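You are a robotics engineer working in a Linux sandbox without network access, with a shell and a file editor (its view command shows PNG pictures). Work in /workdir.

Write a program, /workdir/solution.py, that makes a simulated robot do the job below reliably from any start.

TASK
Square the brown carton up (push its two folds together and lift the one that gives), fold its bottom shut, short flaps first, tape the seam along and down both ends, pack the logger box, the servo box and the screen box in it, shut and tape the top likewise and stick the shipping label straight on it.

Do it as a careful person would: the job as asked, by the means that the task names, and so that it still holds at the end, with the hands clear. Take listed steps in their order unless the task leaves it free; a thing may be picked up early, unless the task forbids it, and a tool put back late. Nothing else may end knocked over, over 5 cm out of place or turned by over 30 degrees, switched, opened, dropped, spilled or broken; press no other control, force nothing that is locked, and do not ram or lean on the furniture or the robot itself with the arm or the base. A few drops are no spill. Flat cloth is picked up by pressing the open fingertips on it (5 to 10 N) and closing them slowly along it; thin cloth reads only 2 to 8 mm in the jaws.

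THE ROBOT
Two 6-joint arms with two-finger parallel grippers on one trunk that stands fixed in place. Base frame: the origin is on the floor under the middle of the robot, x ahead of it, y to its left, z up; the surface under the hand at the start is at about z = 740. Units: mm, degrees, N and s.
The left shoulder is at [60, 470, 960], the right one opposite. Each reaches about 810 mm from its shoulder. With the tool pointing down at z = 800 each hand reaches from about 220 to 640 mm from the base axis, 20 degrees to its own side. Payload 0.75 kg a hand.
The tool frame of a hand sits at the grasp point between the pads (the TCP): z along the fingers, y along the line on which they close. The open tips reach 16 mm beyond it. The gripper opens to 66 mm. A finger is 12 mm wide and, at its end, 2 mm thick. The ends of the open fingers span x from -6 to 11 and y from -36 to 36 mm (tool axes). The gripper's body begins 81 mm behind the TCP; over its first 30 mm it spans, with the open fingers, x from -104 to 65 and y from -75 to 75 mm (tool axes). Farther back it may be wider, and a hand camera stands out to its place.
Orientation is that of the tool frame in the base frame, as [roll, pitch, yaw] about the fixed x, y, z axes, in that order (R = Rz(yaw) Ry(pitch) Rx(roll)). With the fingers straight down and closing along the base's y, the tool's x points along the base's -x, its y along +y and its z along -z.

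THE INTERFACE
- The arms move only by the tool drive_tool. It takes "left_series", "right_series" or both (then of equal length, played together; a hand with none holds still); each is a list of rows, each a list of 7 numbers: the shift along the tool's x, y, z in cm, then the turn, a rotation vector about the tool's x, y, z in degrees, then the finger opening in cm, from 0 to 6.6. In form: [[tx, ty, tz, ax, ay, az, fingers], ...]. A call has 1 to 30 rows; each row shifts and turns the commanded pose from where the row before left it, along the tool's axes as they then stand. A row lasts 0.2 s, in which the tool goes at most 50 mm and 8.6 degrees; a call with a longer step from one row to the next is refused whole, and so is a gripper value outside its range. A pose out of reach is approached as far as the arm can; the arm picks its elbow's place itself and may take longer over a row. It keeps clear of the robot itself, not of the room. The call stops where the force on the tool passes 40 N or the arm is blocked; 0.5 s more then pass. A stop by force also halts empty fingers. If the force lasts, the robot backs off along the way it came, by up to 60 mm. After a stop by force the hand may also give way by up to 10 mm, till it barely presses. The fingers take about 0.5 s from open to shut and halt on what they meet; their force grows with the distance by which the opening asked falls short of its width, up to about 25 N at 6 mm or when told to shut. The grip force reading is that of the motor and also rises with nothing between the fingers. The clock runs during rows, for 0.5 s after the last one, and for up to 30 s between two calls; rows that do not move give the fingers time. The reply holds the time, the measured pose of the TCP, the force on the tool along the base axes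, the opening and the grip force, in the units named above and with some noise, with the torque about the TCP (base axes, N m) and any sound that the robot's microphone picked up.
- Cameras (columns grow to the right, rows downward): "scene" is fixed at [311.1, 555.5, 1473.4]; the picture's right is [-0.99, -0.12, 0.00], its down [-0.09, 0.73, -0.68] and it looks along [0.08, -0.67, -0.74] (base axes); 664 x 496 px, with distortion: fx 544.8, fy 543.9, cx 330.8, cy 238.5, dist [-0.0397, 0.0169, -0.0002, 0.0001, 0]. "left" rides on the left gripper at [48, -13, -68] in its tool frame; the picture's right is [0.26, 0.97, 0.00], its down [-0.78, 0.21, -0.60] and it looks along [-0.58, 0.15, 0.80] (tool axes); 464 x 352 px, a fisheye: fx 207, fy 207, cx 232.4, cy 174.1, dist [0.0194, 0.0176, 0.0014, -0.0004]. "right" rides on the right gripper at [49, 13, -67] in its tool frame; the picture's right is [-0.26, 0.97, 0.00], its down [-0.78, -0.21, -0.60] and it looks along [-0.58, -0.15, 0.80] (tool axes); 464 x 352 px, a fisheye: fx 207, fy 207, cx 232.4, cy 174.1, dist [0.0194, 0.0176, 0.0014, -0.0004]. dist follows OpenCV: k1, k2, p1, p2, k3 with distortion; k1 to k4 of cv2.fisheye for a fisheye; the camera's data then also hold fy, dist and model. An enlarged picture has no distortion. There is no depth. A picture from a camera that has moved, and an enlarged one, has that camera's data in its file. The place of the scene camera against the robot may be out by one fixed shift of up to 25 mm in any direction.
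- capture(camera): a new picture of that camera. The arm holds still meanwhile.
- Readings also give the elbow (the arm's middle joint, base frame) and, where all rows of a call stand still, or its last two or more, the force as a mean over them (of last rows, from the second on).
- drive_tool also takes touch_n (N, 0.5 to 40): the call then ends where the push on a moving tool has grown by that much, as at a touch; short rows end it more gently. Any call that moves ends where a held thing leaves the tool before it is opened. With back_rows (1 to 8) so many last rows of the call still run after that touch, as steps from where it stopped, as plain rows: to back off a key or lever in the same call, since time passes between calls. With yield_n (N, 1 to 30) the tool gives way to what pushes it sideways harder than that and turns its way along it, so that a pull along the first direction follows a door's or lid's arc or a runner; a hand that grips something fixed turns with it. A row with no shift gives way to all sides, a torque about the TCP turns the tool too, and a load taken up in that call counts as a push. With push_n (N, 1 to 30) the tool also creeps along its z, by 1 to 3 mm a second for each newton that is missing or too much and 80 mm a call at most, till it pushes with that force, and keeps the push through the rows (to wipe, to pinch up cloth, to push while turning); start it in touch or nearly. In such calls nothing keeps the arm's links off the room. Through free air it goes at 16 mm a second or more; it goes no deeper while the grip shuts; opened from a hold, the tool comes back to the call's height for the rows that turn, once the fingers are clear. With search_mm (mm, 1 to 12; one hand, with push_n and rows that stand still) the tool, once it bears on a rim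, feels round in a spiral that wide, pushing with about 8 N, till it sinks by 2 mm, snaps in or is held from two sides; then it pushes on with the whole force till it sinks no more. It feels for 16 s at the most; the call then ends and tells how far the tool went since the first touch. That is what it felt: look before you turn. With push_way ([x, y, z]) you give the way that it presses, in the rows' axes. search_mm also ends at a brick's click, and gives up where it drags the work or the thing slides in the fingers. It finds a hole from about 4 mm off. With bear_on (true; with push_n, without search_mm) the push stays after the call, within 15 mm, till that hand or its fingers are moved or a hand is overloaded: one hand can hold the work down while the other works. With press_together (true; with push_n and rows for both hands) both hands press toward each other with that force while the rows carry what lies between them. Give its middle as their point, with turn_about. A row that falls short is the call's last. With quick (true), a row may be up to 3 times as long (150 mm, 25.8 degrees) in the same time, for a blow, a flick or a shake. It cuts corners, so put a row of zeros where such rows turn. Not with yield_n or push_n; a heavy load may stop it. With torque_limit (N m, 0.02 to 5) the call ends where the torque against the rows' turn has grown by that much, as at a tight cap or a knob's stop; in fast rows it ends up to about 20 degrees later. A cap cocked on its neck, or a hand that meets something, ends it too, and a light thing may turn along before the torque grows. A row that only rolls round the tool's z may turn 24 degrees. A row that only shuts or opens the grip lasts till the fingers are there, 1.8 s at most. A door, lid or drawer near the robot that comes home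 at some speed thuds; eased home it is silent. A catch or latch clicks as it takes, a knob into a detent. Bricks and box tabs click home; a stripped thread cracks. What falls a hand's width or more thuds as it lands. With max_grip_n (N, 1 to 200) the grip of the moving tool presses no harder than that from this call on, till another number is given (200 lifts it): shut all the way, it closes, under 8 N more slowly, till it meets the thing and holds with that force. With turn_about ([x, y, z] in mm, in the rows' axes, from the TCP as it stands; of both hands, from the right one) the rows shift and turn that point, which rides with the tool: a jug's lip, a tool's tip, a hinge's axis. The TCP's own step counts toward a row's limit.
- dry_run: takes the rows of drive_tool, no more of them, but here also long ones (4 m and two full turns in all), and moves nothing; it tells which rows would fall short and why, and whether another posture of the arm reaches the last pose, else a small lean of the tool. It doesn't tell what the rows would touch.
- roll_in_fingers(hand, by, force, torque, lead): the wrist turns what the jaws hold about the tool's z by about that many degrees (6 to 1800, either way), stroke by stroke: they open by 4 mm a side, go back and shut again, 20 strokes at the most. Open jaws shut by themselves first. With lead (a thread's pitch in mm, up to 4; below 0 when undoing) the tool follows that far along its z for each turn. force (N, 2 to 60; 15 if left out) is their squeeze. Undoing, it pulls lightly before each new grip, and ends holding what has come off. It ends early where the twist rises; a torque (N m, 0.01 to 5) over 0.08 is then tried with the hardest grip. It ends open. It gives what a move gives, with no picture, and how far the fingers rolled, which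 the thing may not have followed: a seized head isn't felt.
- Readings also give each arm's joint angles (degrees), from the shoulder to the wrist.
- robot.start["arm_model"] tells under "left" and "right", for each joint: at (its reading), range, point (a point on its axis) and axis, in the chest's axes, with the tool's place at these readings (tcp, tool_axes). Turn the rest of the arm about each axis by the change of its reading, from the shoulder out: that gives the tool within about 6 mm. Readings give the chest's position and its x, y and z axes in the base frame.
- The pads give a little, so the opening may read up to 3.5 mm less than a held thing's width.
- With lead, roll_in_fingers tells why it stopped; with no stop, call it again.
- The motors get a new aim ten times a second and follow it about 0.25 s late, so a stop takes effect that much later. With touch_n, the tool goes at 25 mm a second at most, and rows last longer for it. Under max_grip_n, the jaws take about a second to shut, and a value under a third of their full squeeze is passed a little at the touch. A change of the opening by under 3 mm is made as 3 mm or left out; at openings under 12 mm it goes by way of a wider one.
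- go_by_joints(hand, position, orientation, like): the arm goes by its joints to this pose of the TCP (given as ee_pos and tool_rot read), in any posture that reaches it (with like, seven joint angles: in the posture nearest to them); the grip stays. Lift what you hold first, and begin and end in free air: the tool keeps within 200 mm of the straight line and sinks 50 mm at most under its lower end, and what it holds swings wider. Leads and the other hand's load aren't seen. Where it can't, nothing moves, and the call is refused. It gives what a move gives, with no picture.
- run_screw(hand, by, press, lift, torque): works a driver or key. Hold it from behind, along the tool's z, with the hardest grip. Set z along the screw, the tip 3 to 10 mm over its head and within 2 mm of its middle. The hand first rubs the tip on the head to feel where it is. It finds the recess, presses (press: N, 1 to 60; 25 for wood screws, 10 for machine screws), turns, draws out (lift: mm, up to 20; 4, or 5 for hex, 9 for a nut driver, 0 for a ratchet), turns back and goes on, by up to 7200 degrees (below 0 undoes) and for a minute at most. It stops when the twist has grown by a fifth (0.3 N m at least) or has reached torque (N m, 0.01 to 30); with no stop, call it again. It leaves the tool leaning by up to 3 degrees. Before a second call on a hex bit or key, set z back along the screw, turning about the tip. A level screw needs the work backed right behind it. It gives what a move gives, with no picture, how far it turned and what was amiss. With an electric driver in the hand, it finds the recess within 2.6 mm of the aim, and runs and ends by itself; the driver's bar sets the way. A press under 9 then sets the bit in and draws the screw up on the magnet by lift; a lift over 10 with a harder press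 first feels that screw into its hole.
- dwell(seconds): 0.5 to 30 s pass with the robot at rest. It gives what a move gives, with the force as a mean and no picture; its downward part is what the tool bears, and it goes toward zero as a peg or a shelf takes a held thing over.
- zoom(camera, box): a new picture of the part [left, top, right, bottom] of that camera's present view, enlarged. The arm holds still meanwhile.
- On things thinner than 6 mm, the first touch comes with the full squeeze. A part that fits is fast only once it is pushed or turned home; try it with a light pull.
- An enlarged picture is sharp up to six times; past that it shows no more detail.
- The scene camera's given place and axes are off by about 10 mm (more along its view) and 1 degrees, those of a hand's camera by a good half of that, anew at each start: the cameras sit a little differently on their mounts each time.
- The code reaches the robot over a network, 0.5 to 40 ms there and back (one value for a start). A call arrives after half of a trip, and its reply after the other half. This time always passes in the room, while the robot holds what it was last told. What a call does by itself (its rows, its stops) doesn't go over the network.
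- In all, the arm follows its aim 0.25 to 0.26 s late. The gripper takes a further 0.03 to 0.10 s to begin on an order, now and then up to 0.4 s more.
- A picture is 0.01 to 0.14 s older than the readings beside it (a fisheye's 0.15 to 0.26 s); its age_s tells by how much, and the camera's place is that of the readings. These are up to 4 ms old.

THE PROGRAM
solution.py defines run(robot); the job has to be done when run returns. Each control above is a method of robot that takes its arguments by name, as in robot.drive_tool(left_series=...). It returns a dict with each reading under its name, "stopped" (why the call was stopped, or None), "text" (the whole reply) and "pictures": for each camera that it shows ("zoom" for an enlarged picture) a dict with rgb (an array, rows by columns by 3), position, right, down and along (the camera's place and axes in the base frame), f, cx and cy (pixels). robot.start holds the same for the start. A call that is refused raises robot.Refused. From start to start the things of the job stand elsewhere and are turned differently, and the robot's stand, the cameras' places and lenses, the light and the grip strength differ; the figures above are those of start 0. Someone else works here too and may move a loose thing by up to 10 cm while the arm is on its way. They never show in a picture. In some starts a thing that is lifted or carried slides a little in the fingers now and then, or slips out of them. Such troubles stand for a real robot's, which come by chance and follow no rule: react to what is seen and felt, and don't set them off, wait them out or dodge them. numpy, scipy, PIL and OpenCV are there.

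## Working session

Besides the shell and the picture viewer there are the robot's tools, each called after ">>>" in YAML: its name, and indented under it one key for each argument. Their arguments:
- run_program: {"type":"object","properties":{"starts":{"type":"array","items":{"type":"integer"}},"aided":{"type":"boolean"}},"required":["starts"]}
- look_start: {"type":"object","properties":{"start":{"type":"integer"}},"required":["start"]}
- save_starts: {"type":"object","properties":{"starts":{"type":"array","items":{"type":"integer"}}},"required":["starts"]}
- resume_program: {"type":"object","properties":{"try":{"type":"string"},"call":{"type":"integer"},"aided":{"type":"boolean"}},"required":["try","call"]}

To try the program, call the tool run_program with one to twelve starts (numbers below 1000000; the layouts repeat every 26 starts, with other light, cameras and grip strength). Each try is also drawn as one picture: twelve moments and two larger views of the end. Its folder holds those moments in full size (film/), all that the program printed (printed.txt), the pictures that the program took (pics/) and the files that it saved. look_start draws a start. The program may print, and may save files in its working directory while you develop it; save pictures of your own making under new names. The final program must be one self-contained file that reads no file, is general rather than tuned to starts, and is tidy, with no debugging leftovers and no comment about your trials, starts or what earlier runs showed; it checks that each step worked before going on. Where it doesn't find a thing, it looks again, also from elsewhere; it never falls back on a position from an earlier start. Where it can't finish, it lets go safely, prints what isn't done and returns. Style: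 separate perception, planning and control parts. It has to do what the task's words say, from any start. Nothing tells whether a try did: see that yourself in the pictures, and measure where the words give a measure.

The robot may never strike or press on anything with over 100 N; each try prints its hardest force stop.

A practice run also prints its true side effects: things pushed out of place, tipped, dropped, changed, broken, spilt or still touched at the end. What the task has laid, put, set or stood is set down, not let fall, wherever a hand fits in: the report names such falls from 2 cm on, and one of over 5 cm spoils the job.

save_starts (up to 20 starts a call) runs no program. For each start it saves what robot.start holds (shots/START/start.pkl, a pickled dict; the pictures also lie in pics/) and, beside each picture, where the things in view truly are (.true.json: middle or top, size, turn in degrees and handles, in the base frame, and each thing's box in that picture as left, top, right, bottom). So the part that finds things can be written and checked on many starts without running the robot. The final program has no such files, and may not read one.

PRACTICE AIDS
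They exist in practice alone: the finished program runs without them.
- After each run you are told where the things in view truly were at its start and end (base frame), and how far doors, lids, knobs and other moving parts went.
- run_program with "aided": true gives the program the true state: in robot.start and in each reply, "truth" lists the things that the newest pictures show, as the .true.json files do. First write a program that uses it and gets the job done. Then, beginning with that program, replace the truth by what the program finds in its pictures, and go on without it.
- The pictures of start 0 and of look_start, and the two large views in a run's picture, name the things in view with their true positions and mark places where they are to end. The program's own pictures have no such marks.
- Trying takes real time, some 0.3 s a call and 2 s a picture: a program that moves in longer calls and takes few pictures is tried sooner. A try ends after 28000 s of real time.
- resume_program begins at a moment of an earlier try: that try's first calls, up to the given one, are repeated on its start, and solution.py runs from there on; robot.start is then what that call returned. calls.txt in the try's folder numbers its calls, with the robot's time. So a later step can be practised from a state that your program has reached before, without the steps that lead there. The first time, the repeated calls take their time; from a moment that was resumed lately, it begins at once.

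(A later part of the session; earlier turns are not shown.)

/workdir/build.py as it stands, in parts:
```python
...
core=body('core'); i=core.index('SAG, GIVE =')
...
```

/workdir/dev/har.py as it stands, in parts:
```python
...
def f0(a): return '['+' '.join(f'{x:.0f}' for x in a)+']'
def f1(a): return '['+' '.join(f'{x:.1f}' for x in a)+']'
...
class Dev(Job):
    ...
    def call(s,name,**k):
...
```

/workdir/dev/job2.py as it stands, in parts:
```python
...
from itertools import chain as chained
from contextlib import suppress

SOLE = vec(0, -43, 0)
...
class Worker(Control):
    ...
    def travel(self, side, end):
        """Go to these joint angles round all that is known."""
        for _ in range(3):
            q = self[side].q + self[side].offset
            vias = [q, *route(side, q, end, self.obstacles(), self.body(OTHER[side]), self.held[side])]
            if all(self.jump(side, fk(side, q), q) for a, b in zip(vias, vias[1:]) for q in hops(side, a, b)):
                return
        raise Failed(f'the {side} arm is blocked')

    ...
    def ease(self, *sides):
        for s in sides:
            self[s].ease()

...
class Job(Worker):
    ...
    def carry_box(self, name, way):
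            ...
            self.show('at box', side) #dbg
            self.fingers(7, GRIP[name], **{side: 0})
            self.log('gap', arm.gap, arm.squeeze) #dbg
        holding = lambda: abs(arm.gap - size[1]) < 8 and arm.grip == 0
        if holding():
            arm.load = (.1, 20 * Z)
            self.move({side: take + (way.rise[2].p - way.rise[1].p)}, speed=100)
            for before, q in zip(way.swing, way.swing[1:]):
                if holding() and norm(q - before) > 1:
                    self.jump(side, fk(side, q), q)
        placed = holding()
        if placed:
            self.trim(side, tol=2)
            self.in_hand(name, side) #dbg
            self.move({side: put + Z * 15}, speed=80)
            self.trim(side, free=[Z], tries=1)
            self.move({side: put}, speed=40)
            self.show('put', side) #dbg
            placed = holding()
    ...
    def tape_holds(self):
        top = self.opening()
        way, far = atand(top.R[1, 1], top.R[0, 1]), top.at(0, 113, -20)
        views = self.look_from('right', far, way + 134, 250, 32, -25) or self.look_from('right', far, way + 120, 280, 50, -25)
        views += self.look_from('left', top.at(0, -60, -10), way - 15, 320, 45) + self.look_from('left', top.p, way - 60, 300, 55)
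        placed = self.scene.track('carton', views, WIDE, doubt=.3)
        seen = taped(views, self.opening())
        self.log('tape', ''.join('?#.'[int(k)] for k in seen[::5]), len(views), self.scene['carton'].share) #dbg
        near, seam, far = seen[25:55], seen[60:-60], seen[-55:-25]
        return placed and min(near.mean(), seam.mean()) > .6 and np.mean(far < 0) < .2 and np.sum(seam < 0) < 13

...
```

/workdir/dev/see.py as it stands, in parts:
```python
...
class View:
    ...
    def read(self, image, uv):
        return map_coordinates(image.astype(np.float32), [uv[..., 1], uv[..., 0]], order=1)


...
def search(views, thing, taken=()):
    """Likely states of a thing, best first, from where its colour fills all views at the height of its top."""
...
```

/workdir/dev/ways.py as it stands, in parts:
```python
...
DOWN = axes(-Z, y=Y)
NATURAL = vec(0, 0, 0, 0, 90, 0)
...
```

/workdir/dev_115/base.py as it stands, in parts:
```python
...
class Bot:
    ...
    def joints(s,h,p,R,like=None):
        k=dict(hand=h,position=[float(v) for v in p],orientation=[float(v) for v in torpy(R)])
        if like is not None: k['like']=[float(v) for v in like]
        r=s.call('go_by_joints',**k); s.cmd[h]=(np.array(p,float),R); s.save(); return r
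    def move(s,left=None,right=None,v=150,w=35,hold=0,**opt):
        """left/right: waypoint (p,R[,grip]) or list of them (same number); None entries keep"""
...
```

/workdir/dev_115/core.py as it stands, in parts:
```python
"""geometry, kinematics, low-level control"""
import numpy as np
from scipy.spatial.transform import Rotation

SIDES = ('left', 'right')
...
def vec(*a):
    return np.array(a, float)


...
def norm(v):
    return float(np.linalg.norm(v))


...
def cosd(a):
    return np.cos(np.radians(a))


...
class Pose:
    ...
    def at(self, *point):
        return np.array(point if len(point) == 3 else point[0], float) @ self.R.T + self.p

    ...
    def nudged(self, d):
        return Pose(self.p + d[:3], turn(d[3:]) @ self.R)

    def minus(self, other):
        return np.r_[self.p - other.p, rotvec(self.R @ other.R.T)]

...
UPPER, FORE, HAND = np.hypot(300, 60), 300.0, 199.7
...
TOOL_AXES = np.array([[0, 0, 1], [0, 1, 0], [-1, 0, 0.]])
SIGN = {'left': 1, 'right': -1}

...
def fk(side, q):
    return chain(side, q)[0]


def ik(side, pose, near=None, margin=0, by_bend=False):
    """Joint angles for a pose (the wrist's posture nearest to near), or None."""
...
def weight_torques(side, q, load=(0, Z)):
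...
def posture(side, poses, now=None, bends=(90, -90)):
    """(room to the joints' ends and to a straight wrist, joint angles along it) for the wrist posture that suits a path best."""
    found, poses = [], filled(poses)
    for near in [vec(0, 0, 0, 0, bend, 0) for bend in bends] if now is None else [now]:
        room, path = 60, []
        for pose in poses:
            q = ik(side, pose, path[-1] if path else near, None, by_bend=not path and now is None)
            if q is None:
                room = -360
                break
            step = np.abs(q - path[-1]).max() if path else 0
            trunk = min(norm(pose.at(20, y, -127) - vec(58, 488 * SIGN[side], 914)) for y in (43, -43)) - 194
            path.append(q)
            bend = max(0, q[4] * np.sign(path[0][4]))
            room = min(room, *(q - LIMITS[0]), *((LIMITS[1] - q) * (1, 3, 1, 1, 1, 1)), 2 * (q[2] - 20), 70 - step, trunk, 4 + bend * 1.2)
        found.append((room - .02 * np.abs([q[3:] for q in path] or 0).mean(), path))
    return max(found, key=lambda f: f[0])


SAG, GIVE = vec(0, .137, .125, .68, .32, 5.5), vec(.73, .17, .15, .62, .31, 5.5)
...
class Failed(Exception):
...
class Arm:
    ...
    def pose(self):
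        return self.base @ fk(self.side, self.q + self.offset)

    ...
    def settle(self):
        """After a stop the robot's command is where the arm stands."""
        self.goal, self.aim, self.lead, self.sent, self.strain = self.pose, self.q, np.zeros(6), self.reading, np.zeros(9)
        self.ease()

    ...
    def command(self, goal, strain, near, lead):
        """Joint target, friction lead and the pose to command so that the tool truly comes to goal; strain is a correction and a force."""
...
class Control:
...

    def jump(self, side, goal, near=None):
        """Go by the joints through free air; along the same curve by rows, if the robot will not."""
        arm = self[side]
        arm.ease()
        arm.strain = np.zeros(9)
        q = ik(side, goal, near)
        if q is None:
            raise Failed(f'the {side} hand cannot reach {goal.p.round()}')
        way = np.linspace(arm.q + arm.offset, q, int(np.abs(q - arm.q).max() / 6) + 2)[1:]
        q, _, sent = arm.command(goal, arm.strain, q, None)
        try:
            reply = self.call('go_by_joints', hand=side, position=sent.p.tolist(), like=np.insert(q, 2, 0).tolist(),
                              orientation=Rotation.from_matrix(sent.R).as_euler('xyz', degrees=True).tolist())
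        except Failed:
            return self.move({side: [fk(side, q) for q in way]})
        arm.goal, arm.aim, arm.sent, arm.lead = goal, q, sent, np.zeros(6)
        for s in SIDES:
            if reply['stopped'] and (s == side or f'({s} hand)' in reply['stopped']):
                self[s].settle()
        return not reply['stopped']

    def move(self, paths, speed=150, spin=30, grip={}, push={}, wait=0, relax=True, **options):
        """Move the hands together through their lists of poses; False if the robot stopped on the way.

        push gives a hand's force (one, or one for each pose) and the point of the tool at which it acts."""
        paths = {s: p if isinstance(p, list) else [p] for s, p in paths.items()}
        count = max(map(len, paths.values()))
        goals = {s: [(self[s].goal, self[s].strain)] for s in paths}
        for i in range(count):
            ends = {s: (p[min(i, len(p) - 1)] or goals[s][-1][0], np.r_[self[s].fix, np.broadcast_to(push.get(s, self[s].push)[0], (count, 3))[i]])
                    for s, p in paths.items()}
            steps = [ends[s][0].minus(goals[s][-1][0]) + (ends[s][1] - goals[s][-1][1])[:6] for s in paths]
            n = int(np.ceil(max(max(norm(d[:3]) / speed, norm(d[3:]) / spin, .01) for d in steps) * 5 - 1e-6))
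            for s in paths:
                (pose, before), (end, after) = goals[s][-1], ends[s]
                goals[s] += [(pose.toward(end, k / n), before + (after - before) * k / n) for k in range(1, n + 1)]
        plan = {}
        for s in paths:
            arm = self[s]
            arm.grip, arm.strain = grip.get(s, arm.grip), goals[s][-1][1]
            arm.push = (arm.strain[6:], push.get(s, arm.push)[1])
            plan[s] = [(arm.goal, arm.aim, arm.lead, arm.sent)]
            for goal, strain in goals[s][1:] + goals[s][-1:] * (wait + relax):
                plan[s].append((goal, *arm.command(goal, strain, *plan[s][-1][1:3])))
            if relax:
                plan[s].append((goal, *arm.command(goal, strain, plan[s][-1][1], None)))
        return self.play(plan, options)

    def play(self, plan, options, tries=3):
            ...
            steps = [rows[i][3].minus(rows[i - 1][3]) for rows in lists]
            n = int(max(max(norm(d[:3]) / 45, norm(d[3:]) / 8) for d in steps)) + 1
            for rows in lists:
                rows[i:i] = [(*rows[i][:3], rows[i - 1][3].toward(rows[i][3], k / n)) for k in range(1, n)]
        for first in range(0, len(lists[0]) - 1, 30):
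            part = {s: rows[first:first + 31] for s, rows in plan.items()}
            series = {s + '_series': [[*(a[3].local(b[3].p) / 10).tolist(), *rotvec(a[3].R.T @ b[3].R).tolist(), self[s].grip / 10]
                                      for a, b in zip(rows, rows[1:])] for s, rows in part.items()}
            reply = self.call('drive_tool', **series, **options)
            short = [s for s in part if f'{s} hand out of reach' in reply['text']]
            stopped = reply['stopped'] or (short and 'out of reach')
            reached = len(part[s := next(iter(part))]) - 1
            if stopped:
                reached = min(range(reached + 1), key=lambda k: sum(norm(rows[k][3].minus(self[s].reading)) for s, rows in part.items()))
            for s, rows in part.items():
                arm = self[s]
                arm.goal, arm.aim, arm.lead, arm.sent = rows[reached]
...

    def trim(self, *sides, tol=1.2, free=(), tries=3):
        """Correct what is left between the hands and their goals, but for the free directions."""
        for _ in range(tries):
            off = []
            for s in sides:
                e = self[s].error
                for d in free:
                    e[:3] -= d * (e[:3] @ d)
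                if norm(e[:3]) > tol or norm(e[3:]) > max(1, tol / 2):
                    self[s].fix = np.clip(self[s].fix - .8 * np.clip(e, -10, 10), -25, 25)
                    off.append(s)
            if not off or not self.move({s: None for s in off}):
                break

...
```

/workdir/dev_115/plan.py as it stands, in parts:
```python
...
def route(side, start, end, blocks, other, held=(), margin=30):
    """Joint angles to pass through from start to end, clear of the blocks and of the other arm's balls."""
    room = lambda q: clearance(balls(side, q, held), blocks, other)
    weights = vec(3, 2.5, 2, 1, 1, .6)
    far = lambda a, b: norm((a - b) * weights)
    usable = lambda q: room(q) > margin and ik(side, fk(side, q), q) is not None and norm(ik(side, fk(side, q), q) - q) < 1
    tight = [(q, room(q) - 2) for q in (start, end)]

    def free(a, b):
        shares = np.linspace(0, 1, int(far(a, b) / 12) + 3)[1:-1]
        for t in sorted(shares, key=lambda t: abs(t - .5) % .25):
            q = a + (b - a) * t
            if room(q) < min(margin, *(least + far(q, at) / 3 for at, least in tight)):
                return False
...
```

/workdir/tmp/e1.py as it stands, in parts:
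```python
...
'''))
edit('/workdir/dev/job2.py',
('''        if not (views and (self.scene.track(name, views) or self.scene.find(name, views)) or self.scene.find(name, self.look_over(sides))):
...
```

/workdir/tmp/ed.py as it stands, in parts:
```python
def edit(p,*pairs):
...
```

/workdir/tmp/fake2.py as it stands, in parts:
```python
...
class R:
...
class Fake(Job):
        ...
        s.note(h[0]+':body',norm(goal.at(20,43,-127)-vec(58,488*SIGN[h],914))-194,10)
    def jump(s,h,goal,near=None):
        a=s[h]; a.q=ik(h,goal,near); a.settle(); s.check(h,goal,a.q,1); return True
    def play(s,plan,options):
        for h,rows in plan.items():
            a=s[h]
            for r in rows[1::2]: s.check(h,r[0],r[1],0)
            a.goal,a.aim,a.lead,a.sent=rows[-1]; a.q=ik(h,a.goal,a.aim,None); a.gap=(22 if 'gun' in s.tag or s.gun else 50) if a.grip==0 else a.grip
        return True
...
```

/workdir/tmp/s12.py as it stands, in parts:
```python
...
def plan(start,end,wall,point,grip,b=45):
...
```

```bash
cd /workdir; sed -n '70,111p' runs/116_start140/log.txt | cut -c1-150 | grep -v enter
```

```text
[279 390s] ===== folding the short bottom flaps
[285 398s]   see carton [324.1 0.6 -0.1 90.8 -1.2 -1.3 -0.5 -0.8] share 0.78 
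[290 403s] 85 | L [247 93 983] e[1 1 0 0 0 1] F[-8 11 -1] g66 | R [247 -91 983] e[1 -1 0 -1 0 -1] F[-7 -12 0] g66
[294 406s] 63 | L [242 68 949] e[-2 -1 1 -0 -0 1] F[3 0 8] g66 | R [243 -67 949] e[-1 1 1 1 -0 -0] F[3 -1 7] g66
[295 407s] 60 | L [243 66 936] e[0 -1 -0 -0 0 1] F[3 0 8] g66 | R [243 -65 936] e[-0 -0 -1 1 -0 -0] F[3 -0 7] g66
[298 410s] 56 | L [243 61 929] e[-2 -1 1 -1 -0 0] F[-7 10 6] g40 | R [243 -59 930] e[-2 1 3 1 -0 0] F[-8 -9 6] g38
[300 413s] STOP stopped in row 1 (right hand): the held thing left the tool; the commanded pose is now the measured one
[302 415s] STOP stopped in row 1 (left hand): the held thing left the tool; the commanded pose is now the measured one
[303 416s] 52 | L [258 60 920] e[1 1 3 -1 -0 -0] F[-10 11 0] g9 | R [259 -57 924] e[1 -0 6 0 -1 0] F[1 0 -0] g9
[313 433s] STOP stopped in row 2 (right hand): the held thing left the tool; the commanded pose is now the measured one
[314 434s] held | L [318 25 1004] e[2 -0 2 -0 -1 -0] F[1 -8 7] g65 | R [260 -59 922] e[3 -3 5 -0 -1 0] F[1 1 -0] g8
[323 446s] ironed | L [343 26 947] e[-0 0 1 -1 -0 0] F[-0 -3 4] g66 | R [263 -198 1060] e[1 1 12 1 -1 -0] F[0 -0 0] g56
[339 482s]   see carton [324.1 0.6 -0.1 90.8 48.0 80.0 0.0 80.0] share 0.13 
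[339 482s] overlaid 860.50 [314.5 -159.4 -0.1 90.8 12.8 80.0 10.0 80.0]
[345 490s]   see carton [306.7 -153.7 -3.4 87.8 12.8 80.3 1.1 80.7] share 0.88 
[345 490s] RETRY the flaps do not stay down
[362 511s]   see carton [306.7 -153.7 -3.4 87.8 12.8 80.3 1.1 80.7] share 0.88 
[362 511s] overlaid 860.50 [306.7 -153.7 -3.4 87.8 12.8 80.3 1.1 80.7]
[369 520s]   see carton [306.2 -153.3 -3.4 87.6 12.8 80.7 0.8 81.8] share 0.89 
[375 528s]   see carton [305.3 -153.4 -3.2 87.3 15.6 80.6 -0.4 82.0] share 0.66 
[379 534s] pinched 2.40 33.30
[383 542s] RETRY the right hand cannot reach [ 402.   -4. 1043.]
[402 568s]   see carton [305.3 -153.4 -3.2 87.3 15.6 80.6 -0.4 82.0] share 0.66 
[402 568s] overlaid 860.50 [335.7 6.6 -3.2 87.3 14.4 80.6 5.2 82.0]
[408 577s]   see carton [329.5 0.8 -0.5 87.1 14.4 81.0 2.0 82.3] share 0.88 
[415 586s]   see carton [328.7 0.6 -0.2 87.1 16.2 81.0 2.0 82.6] share 0.65 
[422 594s] 85 | L [261 92 983] e[0 -0 -0 -0 0 -0] F[-9 8 -2] g66 | R [260 -91 983] e[0 0 -0 -0 -0 -0] F[-7 -7 -1] g66
[426 597s] 63 | L [250 70 947] e[-0 0 -0 0 0 0] F[1 -0 4] g66 | R [251 -69 949] e[1 -1 1 -0 0 -0] F[1 -2 5] g66
[427 598s] 60 | L [249 67 938] e[2 0 2 0 0 1] F[2 -0 7] g66 | R [251 -67 938] e[4 -2 1 -0 0 -1] F[3 -3 7] g66
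[430 601s] 56 | L [249 62 928] e[-1 -0 -0 -0 0 0] F[-8 9 2] g40 | R [247 -59 928] e[-2 1 1 1 -0 -0] F[-8 -6 3] g40
[433 605s] 52 | L [262 59 917] e[-0 0 -1 -0 0 -0] F[-9 9 3] g8 | R [262 -57 916] e[-0 -1 -1 0 0 -0] F[-7 -9 4] g9
[441 619s] held | L [322 26 1001] e[2 1 -1 0 -1 -0] F[1 -5 10] g64 | R [261 -56 917] e[-1 1 -0 0 0 -0] F[-4 -3 4] g8
[449 630s] ironed | L [348 26 949] e[0 1 3 1 -0 1] F[-2 2 12] g65 | R [262 -195 1044] e[-0 0 1 0 -0 -0] F[2 0 -1] g56
[459 659s]   see carton [327.9 3.1 -0.5 87.4 46.9 80.2 0.6 80.4] share 0.89 
[459 659s] SAVED 5 call 459
```

```bash
cd /workdir; python - <<'E'
import re,glob
for f in sorted(glob.glob('runs/11[56]_*/log.txt')):
    t=open(f).read()
    for part in re.findall(r'===== folding.*?ironed[^\n]*',t,re.S):
        ev=[]
        for l in part.split('\n'):
            if 'left the tool' in l: ev.append(re.search(r'\((\w)',l).group(1).upper()+'!')
            m=re.search(r'\] (56|52|held|ironed) \| L \S+ \S+ \S+ e\[(\S+) (\S+) (\S+).*R \S+ \S+ \S+ e\[(\S+) (\S+) (\S+)',l)
            if m: ev.append(f"{m[1][:2]}:{m[4]}/{m[7]}")
        if '!' in ''.join(ev) or f.endswith('3/log.txt'): print(f[5:17],' '.join(ev))
E
```

```text
115_start106 56:3/1 R! L! 52:4/3 he:0/3 ir:1/-2
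115_start110 56:3/1 L! R! 52:3/5 R! he:2/6 ir:3/1
115_start118 56:2/3 L! 52:3/2 R! R! he:0/3 ir:3/6
115_start119 56:1/1 L! 52:8/4 he:2/3 ir:3/4
116_start113 56:1/2 52:-1/-1 he:-1/-1 ir:-0/-0
116_start113 56:1/1 52:-2/0 he:-0/1 ir:0/1
116_start123 56:3/2 52:-2/-1 he:1/-1 ir:1/2
116_start123 56:2/2 52:-1/-2 he:-0/-1 ir:-0/1
116_start126 56:3/1 L! 52:3/3 R! he:2/2 ir:3/3
116_start127 56:2/3 R! 52:0/5 he:1/4 ir:1/-1
116_start140 56:1/3 R! L! 52:3/6 R! he:2/5 ir:1/12
116_start140 56:2/2 L! R! R! 52:3/4 he:1/4 ir:2/-1
```

```bash
cd /workdir; cat > solution.py <<'E'
import sys; sys.path.insert(0,'/workdir/dev')
from har import *
def run(robot):
    d=Dev(robot); s='right'; a=d[s]
    for p in ((300,-100,1000),(400,-300,950),(480,-200,1000)):
        for way in (Y,-Z,Z):
            P=Pose(p,DOWN); d.jump(s,P,NATURAL); d.move({s:P+X*5}); d.move({s:P}); e0=a.error; sag=a.sent.p-a.reading.p
            ok=d.move({s:P+way*60},speed=25,touch_n=.5); r=a.reading.p
            d.call('dwell',seconds=1); drift=a.reading.p-r
            d.move({s:P+X*5}); d.move({s:P}); print(p,way,ok,'sag',f0(sag),'drift',f0(drift),'offset',f0((a.error-e0)[:3]),f1((a.error-e0)[3:]))
E
```

```text
(no output)
```

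>>> run_program:
  starts: [0]
  aided: true

```text
start 0: the program ran to its end; ended at 70 s after 63 calls; force stops 0; side effects: none; picture: runs/119_start0/film.png
truly, at the start (base frame, mm): brown carton middle [324.0, -44.0, 742.0], turned -94.0 degrees; logger box middle [542.0, 143.0, 760.0], turned -27.0 degrees; brown carton inside top [284.0, -41.0, 818.0], turned -94.0 degrees; servo box middle [605.0, -196.0, 757.0], turned 141.0 degrees; screen box middle [520.0, -31.0, 755.0], turned 75.0 degrees; shipping label middle [539.0, -321.0, 815.0], turned -87.0 degrees; brown carton back top flap middle [396.0, -200.0, 751.0], turned to 0.0 degrees (shut 90.0, open 0.0); brown carton back wall middle [312.0, -194.0, 751.0], turned to 178.0 degrees (shut 90.0, open 0.0); brown carton back bottom flap middle [229.0, -187.0, 751.0], turned to 0.0 degrees (shut 90.0, open 0.0); brown carton front top flap middle [407.0, -51.0, 742.0], turned to 0.0 degrees (shut 90.0, open 0.0); label feeder middle [565.0, -320.0, 777.0], turned -87.0 degrees; brown carton left top flap middle [406.0, -15.0, 748.0], turned to 0.0 degrees (shut 90.0, open 0.0); brown carton left wall middle [327.0, -9.0, 748.0], turned to 2.0 degrees (shut 90.0, open 0.0); brown carton front bottom flap middle [240.0, -38.0, 742.0], turned to 0.0 degrees (shut 90.0, open 0.0); brown carton left bottom flap middle [247.0, -3.0, 748.0], turned to 0.0 degrees (shut 90.0, open 0.0); red tape gun middle [458.0, -501.0, 769.0], turned 3.0 degrees
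truly, at the end (base frame, mm): brown carton middle [324.0, -44.0, 742.0], turned -94.0 degrees; logger box middle [542.0, 143.0, 760.0], turned -27.0 degrees; brown carton inside top [284.0, -41.0, 818.0], turned -94.0 degrees; servo box middle [605.0, -196.0, 757.0], turned 141.0 degrees; screen box middle [520.0, -31.0, 755.0], turned 75.0 degrees; shipping label middle [539.0, -321.0, 815.0], turned -87.0 degrees; brown carton back top flap middle [396.0, -200.0, 751.0], turned to 0.0 degrees (shut 90.0, open 0.0); label feeder middle [565.0, -320.0, 777.0], turned -87.0 degrees; brown carton back wall middle [312.0, -194.0, 751.0], turned to 178.0 degrees (shut 90.0, open 0.0); brown carton front top flap middle [407.0, -51.0, 742.0], turned to 0.0 degrees (shut 90.0, open 0.0); brown carton left bottom flap middle [247.0, -3.0, 748.0], turned to 0.0 degrees (shut 90.0, open 0.0); brown carton left wall middle [327.0, -9.0, 748.0], turned to 2.0 degrees (shut 90.0, open 0.0); brown carton left top flap middle [406.0, -15.0, 748.0], turned to 0.0 degrees (shut 90.0, open 0.0); brown carton front bottom flap middle [240.0, -38.0, 742.0], turned to 0.0 degrees (shut 90.0, open 0.0); brown carton back bottom flap middle [229.0, -187.0, 751.0], turned to 0.0 degrees (shut 90.0, open 0.0); red tape gun middle [458.0, -501.0, 769.0], turned 3.0 degrees
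truly, parts that move: brown carton back top flap turns from 90 (shut) to 0 (open) degrees: 0 at the start, 0 to 0 on the way, 0 at the end; brown carton back wall turns from 90 (shut) to 0 (open) degrees: 178 at the start, 178 to 178 on the way, 178 at the end; brown carton back bottom flap turns from 90 (shut) to 0 (open) degrees: 0 at the start, 0 to 0 on the way, 0 at the end; brown carton front top flap turns from 90 (shut) to 0 (open) degrees: 0 at the start, 0 to 0 on the way, 0 at the end; brown carton left top flap turns from 90 (shut) to 0 (open) degrees: 0 at the start, 0 to 0 on the way, 0 at the end; brown carton left wall turns from 90 (shut) to 0 (open) degrees: 2 at the start, 2 to 2 on the way, 2 at the end; brown carton front bottom flap turns from 90 (shut) to 0 (open) degrees: 0 at the start, 0 to 0 on the way, 0 at the end; brown carton left bottom flap turns from 90 (shut) to 0 (open) degrees: 0 at the start, 0 to 0 on the way, 0 at the end
(300, -100, 1000) [0. 1. 0.] False sag [-0 1 11] drift [-0 0 0] offset [-0 2 10] [1.1 -0.8 0.3]
(300, -100, 1000) [-0. -0. -1.] False sag [-0 1 12] drift [0 -0 -0] offset [-1 1 9] [1.1 -0.7 0.5]
(300, -100, 1000) [0. 0. 1.] False sag [0 1 11] drift [-0 -0 -0] offset [-1 1 8] [0.8 -0.6 0.2]
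(400, -300, 950) [0. 1. 0.] False sag [1 1 8] drift [-0 -0 0] offset [-1 2 7] [0.4 -0.9 0.0]
(400, -300, 950) [-0. -0. -1.] False sag [2 1 8] drift [0 0 0] offset [1 1 8] [0.7 -0.9 0.0]
(400, -300, 950) [0. 0. 1.] False sag [0 0 7] drift [-1 -0 -1] offset [-1 -1 6] [0.1 -0.8 -0.2]
(480, -200, 1000) [0. 1. 0.] False sag [-1 2 12] drift [-0 0 0] offset [-1 2 10] [0.7 -1.1 0.5]
(480, -200, 1000) [-0. -0. -1.] False sag [0 -0 14] drift [0 0 0] offset [1 -0 13] [1.0 -1.7 -0.1]
(480, -200, 1000) [0. 0. 1.] False sag [-1 0 15] drift [-0 -0 0] offset [-0 1 12] [0.8 -1.3 -0.1]
```

```bash
cd /workdir; python - <<'E'
import sys; sys.path.insert(0,'tmp')
from ed import edit
edit('dev/core.py',
("import numpy as np\n","import re\nimport numpy as np\n"),
("""            trunk = min(norm(pose.at(20, y, -127) - vec(58, 488 * SIGN[side], 914)) for y in (43, -43)) - 194
""","""            trunk = (np.linalg.norm(pose.at(WRIST[:, :3]) - vec(58, 488 * SIGN[side], 914), axis=1) - WRIST[:, 3]).min()
"""),
("SIGN = {'left'","WRIST = np.array([(20, 43, -127, 194), (20, -43, -127, 194), (0, 0, -HAND, 178)])\nSIGN = {'left'"),
('''        """After a stop the robot's command is where the arm stands."""
        self.goal, self.aim, self.lead, self.sent, self.strain = self.pose, self.q, np.zeros(6), self.reading, np.zeros(9)
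''','''        """After a stop the arm hangs under the robot's command by its weight alone."""
        self.goal, self.aim, self.lead, self.strain = self.pose, self.q, np.zeros(6), np.zeros(9)
        self.sent = fk(self.side, self.q - SAG * weight_torques(self.side, self.q, self.load))
'''),
(("    def jump(self, side","    def move(self"),
'''    def jump(self, side, end, gently=False):
        """Go to these joint angles through free air: by the robot's own way, or gently by rows along a straight line of the joints."""
        arm = self[side]
        arm.ease()
        arm.strain = np.zeros(9)
        start, goal = arm.q + arm.offset, arm.base @ fk(side, end)
        if not (gently and min(start[4] * np.sign(end[4]), abs(end[4])) > 8):
            q, _, sent = arm.command(goal, arm.strain, end, None)
            with suppress(Failed):
                stopped = self.call('go_by_joints', hand=side, position=sent.p.tolist(), like=np.insert(q, 2, 0).tolist(),
                                    orientation=Rotation.from_matrix(sent.R).as_euler('xyz', degrees=True).tolist())['stopped']
                arm.goal, arm.aim, arm.sent, arm.lead = goal, q, sent, np.zeros(6)
                for s in SIDES:
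                    if stopped and (s == side or f'({s} hand)' in stopped):
                        self[s].settle()
                return not stopped
        shares = np.linspace(0, 180, int(np.max(np.abs(end - start) / (3, 3, 4, 5, 5, 5))) + 3)[1:]
        return self.move({side: [arm.base @ fk(side, start + (end - start) * (1 - cosd(t)) / 2) for t in shares]}, speed=400, spin=90)

'''),
(("            reply = self.call('drive_tool', **series, **options)","    def trim("),
'''            before = {s: self[s].reading for s in SIDES}
            reply = self.call('drive_tool', **series, **options)
            stopped, last = reply['stopped'] or '', len(series[next(iter(series))])
            short = [s for s in part if f'{s} hand out of reach' in reply['text']]
            row = min(last, int(found[1])) if (found := re.search(r'in row (\\d+)', stopped)) else last
            for s, rows in part.items():
                arm = self[s]
                arm.goal, arm.aim, arm.lead, arm.sent = rows[row]
                if s in short:
                    arm.goal, arm.aim, arm.sent = arm.pose, arm.q, arm.sent.nudged(arm.error)
            halted = [s for s in SIDES if f'({s} hand)' in stopped] or list(part)
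            if 'left the tool' in stopped and tries:
                for s in halted:
                    self[s].sent = before[s].nudged(part[s][row - 1][3].minus(part[s][0][3])) if s in part else before[s]
                rest = {s: [(*rows[first + row][:3], self[s].sent)] + rows[first + row:] for s, rows in plan.items()}
                return self.play(rest, options, tries - 1)
            for s in halted if stopped else ():
                self[s].settle()
            if stopped or short:
                return False
        return True

'''),
("from scipy.spatial","from contextlib import suppress\nfrom scipy.spatial"))
edit('dev/plan.py',("usable = lambda q: room(q) > margin and","usable = lambda q: q[2] > 40 and room(q) > margin and"))
edit('dev/job2.py',
("self.jump(side, fk(side, q), q) for a, b in","self.jump(side, q, bool(self.held[side])) for a, b in"),
("""                if holding() and norm(q - before) > 1:
                    self.jump(side, fk(side, q), q)
""","""                if holding() and norm(q - before) > 1 and not any(self.jump(side, q, True) for _ in range(3)):
                    raise Failed(f'the {side} arm is blocked')
"""),
("seen[25:55], seen[60:-60], seen[-55:-25]","seen[25:48], seen[60:-60], seen[-48:-25]"))
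edit('build.py',("from contextlib import suppress","import re\nfrom contextlib import suppress"))
edit('tmp/fake2.py',("""    def jump(s,h,goal,near=None):
        a=s[h]; a.q=ik(h,goal,near);""","""    def jump(s,h,q,gently=False):
        a=s[h]; a.q=q; goal=fk(h,q);"""))
E
grep -n "jump(" dev/job2.py dev/core.py | cut -c1-140
cat > solution.py <<'E'
import sys; sys.path.insert(0,'/workdir/dev')
from har import *
def run(robot):
    d=Dev(robot); L,R=d['left'],d['right']
    for p in ((330,-200,1000),(450,-300,980)):
        for way in (Y,-Z):
            P={'right':Pose(p,DOWN),'left':Pose(vec(*p)*(1,-1,1),DOWN)}
            for s in SIDES: d.jump(s,ik(s,P[s],NATURAL))
            d.move({s:P[s]+X*5 for s in SIDES}); d.move(P); e0={s:d[s].error for s in SIDES}
            ok=d.move({s:P[s]+way*60 for s in SIDES},speed=25,touch_n=.5); t=d.reply['stopped'][:34]
            d.move({s:P[s]+X*5 for s in SIDES}); d.move(P); print(t,*[s+f0((d[s].error-e0[s])[:3]) for s in SIDES])
    t=d.reply['clock']; print(d.jump('right',vec(-19,-21,141,46,29,114),True),d.reply['clock']-t,f0(R.error)); t=d.reply['clock']
    print(d.jump('right',vec(35,20,60,19,63,-51),True),d.reply['clock']-t,f0(R.error))
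E
```

```text
dev/job2.py:33:            if all(self.jump(side, q, bool(self.held[side])) for a, b in zip(vias, vias[1:]) for q in hops(side, a, b)):
dev/job2.py:256:                if holding() and norm(q - before) > 1 and not any(self.jump(side, q, True) for _ in range(3)):
dev/core.py:284:    def jump(self, side, end, gently=False):
```

>>> run_program:
  starts: [0]
  aided: true

```text
start 0: the program ran to its end; ended at 48 s after 32 calls; force stops 0; side effects: none; picture: runs/120_start0/film.png
truly, at the start (base frame, mm): brown carton middle [324.0, -44.0, 742.0], turned -94.0 degrees; logger box middle [542.0, 143.0, 760.0], turned -27.0 degrees; brown carton inside top [284.0, -41.0, 818.0], turned -94.0 degrees; servo box middle [605.0, -196.0, 757.0], turned 141.0 degrees; screen box middle [520.0, -31.0, 755.0], turned 75.0 degrees; shipping label middle [539.0, -321.0, 815.0], turned -87.0 degrees; brown carton back top flap middle [396.0, -200.0, 751.0], turned to 0.0 degrees (shut 90.0, open 0.0); brown carton back wall middle [312.0, -194.0, 751.0], turned to 178.0 degrees (shut 90.0, open 0.0); brown carton back bottom flap middle [229.0, -187.0, 751.0], turned to 0.0 degrees (shut 90.0, open 0.0); brown carton front top flap middle [407.0, -51.0, 742.0], turned to 0.0 degrees (shut 90.0, open 0.0); label feeder middle [565.0, -320.0, 777.0], turned -87.0 degrees; brown carton left top flap middle [406.0, -15.0, 748.0], turned to 0.0 degrees (shut 90.0, open 0.0); brown carton left wall middle [327.0, -9.0, 748.0], turned to 2.0 degrees (shut 90.0, open 0.0); brown carton front bottom flap middle [240.0, -38.0, 742.0], turned to 0.0 degrees (shut 90.0, open 0.0); brown carton left bottom flap middle [247.0, -3.0, 748.0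], turned to 0.0 degrees (shut 90.0, open 0.0); red tape gun middle [458.0, -501.0, 769.0], turned 3.0 degrees
truly, at the end (base frame, mm): logger box middle [542.0, 143.0, 760.0], turned -27.0 degrees; brown carton inside top [284.0, -41.0, 818.0], turned -94.0 degrees; servo box middle [605.0, -196.0, 757.0], turned 141.0 degrees; screen box middle [520.0, -31.0, 755.0], turned 75.0 degrees; shipping label middle [539.0, -321.0, 815.0], turned -87.0 degrees; yellow cloth middle [577.0, 343.0, 763.0], its own corners [[670.0, 352.0, 741.0], [631.0, 289.0, 741.0], [522.0, 301.0, 741.0], [547.0, 438.0, 750.0]], 22% lying open; brown carton left top flap middle [406.0, -15.0, 748.0], turned to 0.0 degrees (shut 90.0, open 0.0); brown carton front top flap middle [407.0, -51.0, 742.0], turned to 0.0 degrees (shut 90.0, open 0.0); brown carton back top flap middle [396.0, -200.0, 751.0], turned to 0.0 degrees (shut 90.0, open 0.0); brown carton left wall middle [327.0, -9.0, 748.0], turned to 2.0 degrees (shut 90.0, open 0.0); label feeder middle [565.0, -320.0, 777.0], turned -87.0 degrees; brown carton back wall middle [312.0, -194.0, 751.0], turned to 178.0 degrees (shut 90.0, open 0.0); carton leaflet middle [792.0, 33.0, 873.0], turned -89.0 degrees; brown carton left bottom flap middle [247.0, -3.0, 748.0], turned to 0.0 degrees (shut 90.0, open 0.0)
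truly, parts that move: brown carton back top flap turns from 90 (shut) to 0 (open) degrees: 0 at the start, 0 to 0 on the way, 0 at the end; brown carton back wall turns from 90 (shut) to 0 (open) degrees: 178 at the start, 178 to 178 on the way, 178 at the end; brown carton back bottom flap turns from 90 (shut) to 0 (open) degrees: 0 at the start, 0 to 0 on the way, 0 at the end; brown carton front top flap turns from 90 (shut) to 0 (open) degrees: 0 at the start, 0 to 0 on the way, 0 at the end; brown carton left top flap turns from 90 (shut) to 0 (open) degrees: 0 at the start, 0 to 0 on the way, 0 at the end; brown carton left wall turns from 90 (shut) to 0 (open) degrees: 2 at the start, 2 to 2 on the way, 2 at the end; brown carton front bottom flap turns from 90 (shut) to 0 (open) degrees: 0 at the start, 0 to 0 on the way, 0 at the end; brown carton left bottom flap turns from 90 (shut) to 0 (open) degrees: 0 at the start, 0 to 0 on the way, 0 at the end
stopped in row 2 (left hand): the  left[-0 -1 -2] right[1 -11 0]
stopped in row 1 (left hand): the  left[0 1 -1] right[0 -2 11]
stopped in row 1 (left hand): the  left[0 0 -1] right[-2 -5 4]
stopped in row 1 (right hand): the left[2 -0 12] right[-2 0 -1]
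True 7.900000000000002 [-2 -1 -2 -0 0 -0]
True 11.599999999999994 [-1 0 -3 -0 0 0]
```

```bash
cd /workdir && cat solution.py | head -80 && wc -l dev/*.py build.py && cat stub.py
```

```text
import sys; sys.path.insert(0,'/workdir/dev')
from har import *
def run(robot):
    d=Dev(robot); L,R=d['left'],d['right']
    for p in ((330,-200,1000),(450,-300,980)):
        for way in (Y,-Z):
            P={'right':Pose(p,DOWN),'left':Pose(vec(*p)*(1,-1,1),DOWN)}
            for s in SIDES: d.jump(s,ik(s,P[s],NATURAL))
            d.move({s:P[s]+X*5 for s in SIDES}); d.move(P); e0={s:d[s].error for s in SIDES}
            ok=d.move({s:P[s]+way*60 for s in SIDES},speed=25,touch_n=.5); t=d.reply['stopped'][:34]
            d.move({s:P[s]+X*5 for s in SIDES}); d.move(P); print(t,*[s+f0((d[s].error-e0[s])[:3]) for s in SIDES])
    t=d.reply['clock']; print(d.jump('right',vec(-19,-21,141,46,29,114),True),d.reply['clock']-t,f0(R.error)); t=d.reply['clock']
    print(d.jump('right',vec(35,20,60,19,63,-51),True),d.reply['clock']-t,f0(R.error))
   156 dev/base.py
    59 dev/bot.py
    12 dev/c1.py
    31 dev/c2.py
    15 dev/c3.py
   385 dev/core.py
    66 dev/dbg.py
    72 dev/ex.py
    48 dev/ex1.py
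    13 dev/ex2.py
    82 dev/fit.py
    37 dev/hand.py
   100 dev/har.py
     8 dev/hist.py
    17 dev/id.py
    11 dev/id2.py
    11 dev/id3.py
   328 dev/job.py
   909 dev/job2.py
    17 dev/ortho.py
    25 dev/ov.py
    86 dev/plan.py
    33 dev/sdbg.py
    13 dev/sdbg2.py
   500 dev/see.py
    24 dev/shapes.py
   356 dev/ways.py
    22 build.py
  3436 total
import sys; sys.path.insert(0,'/workdir/dev')
from har import *
def run(robot): Dev(robot).go()
```

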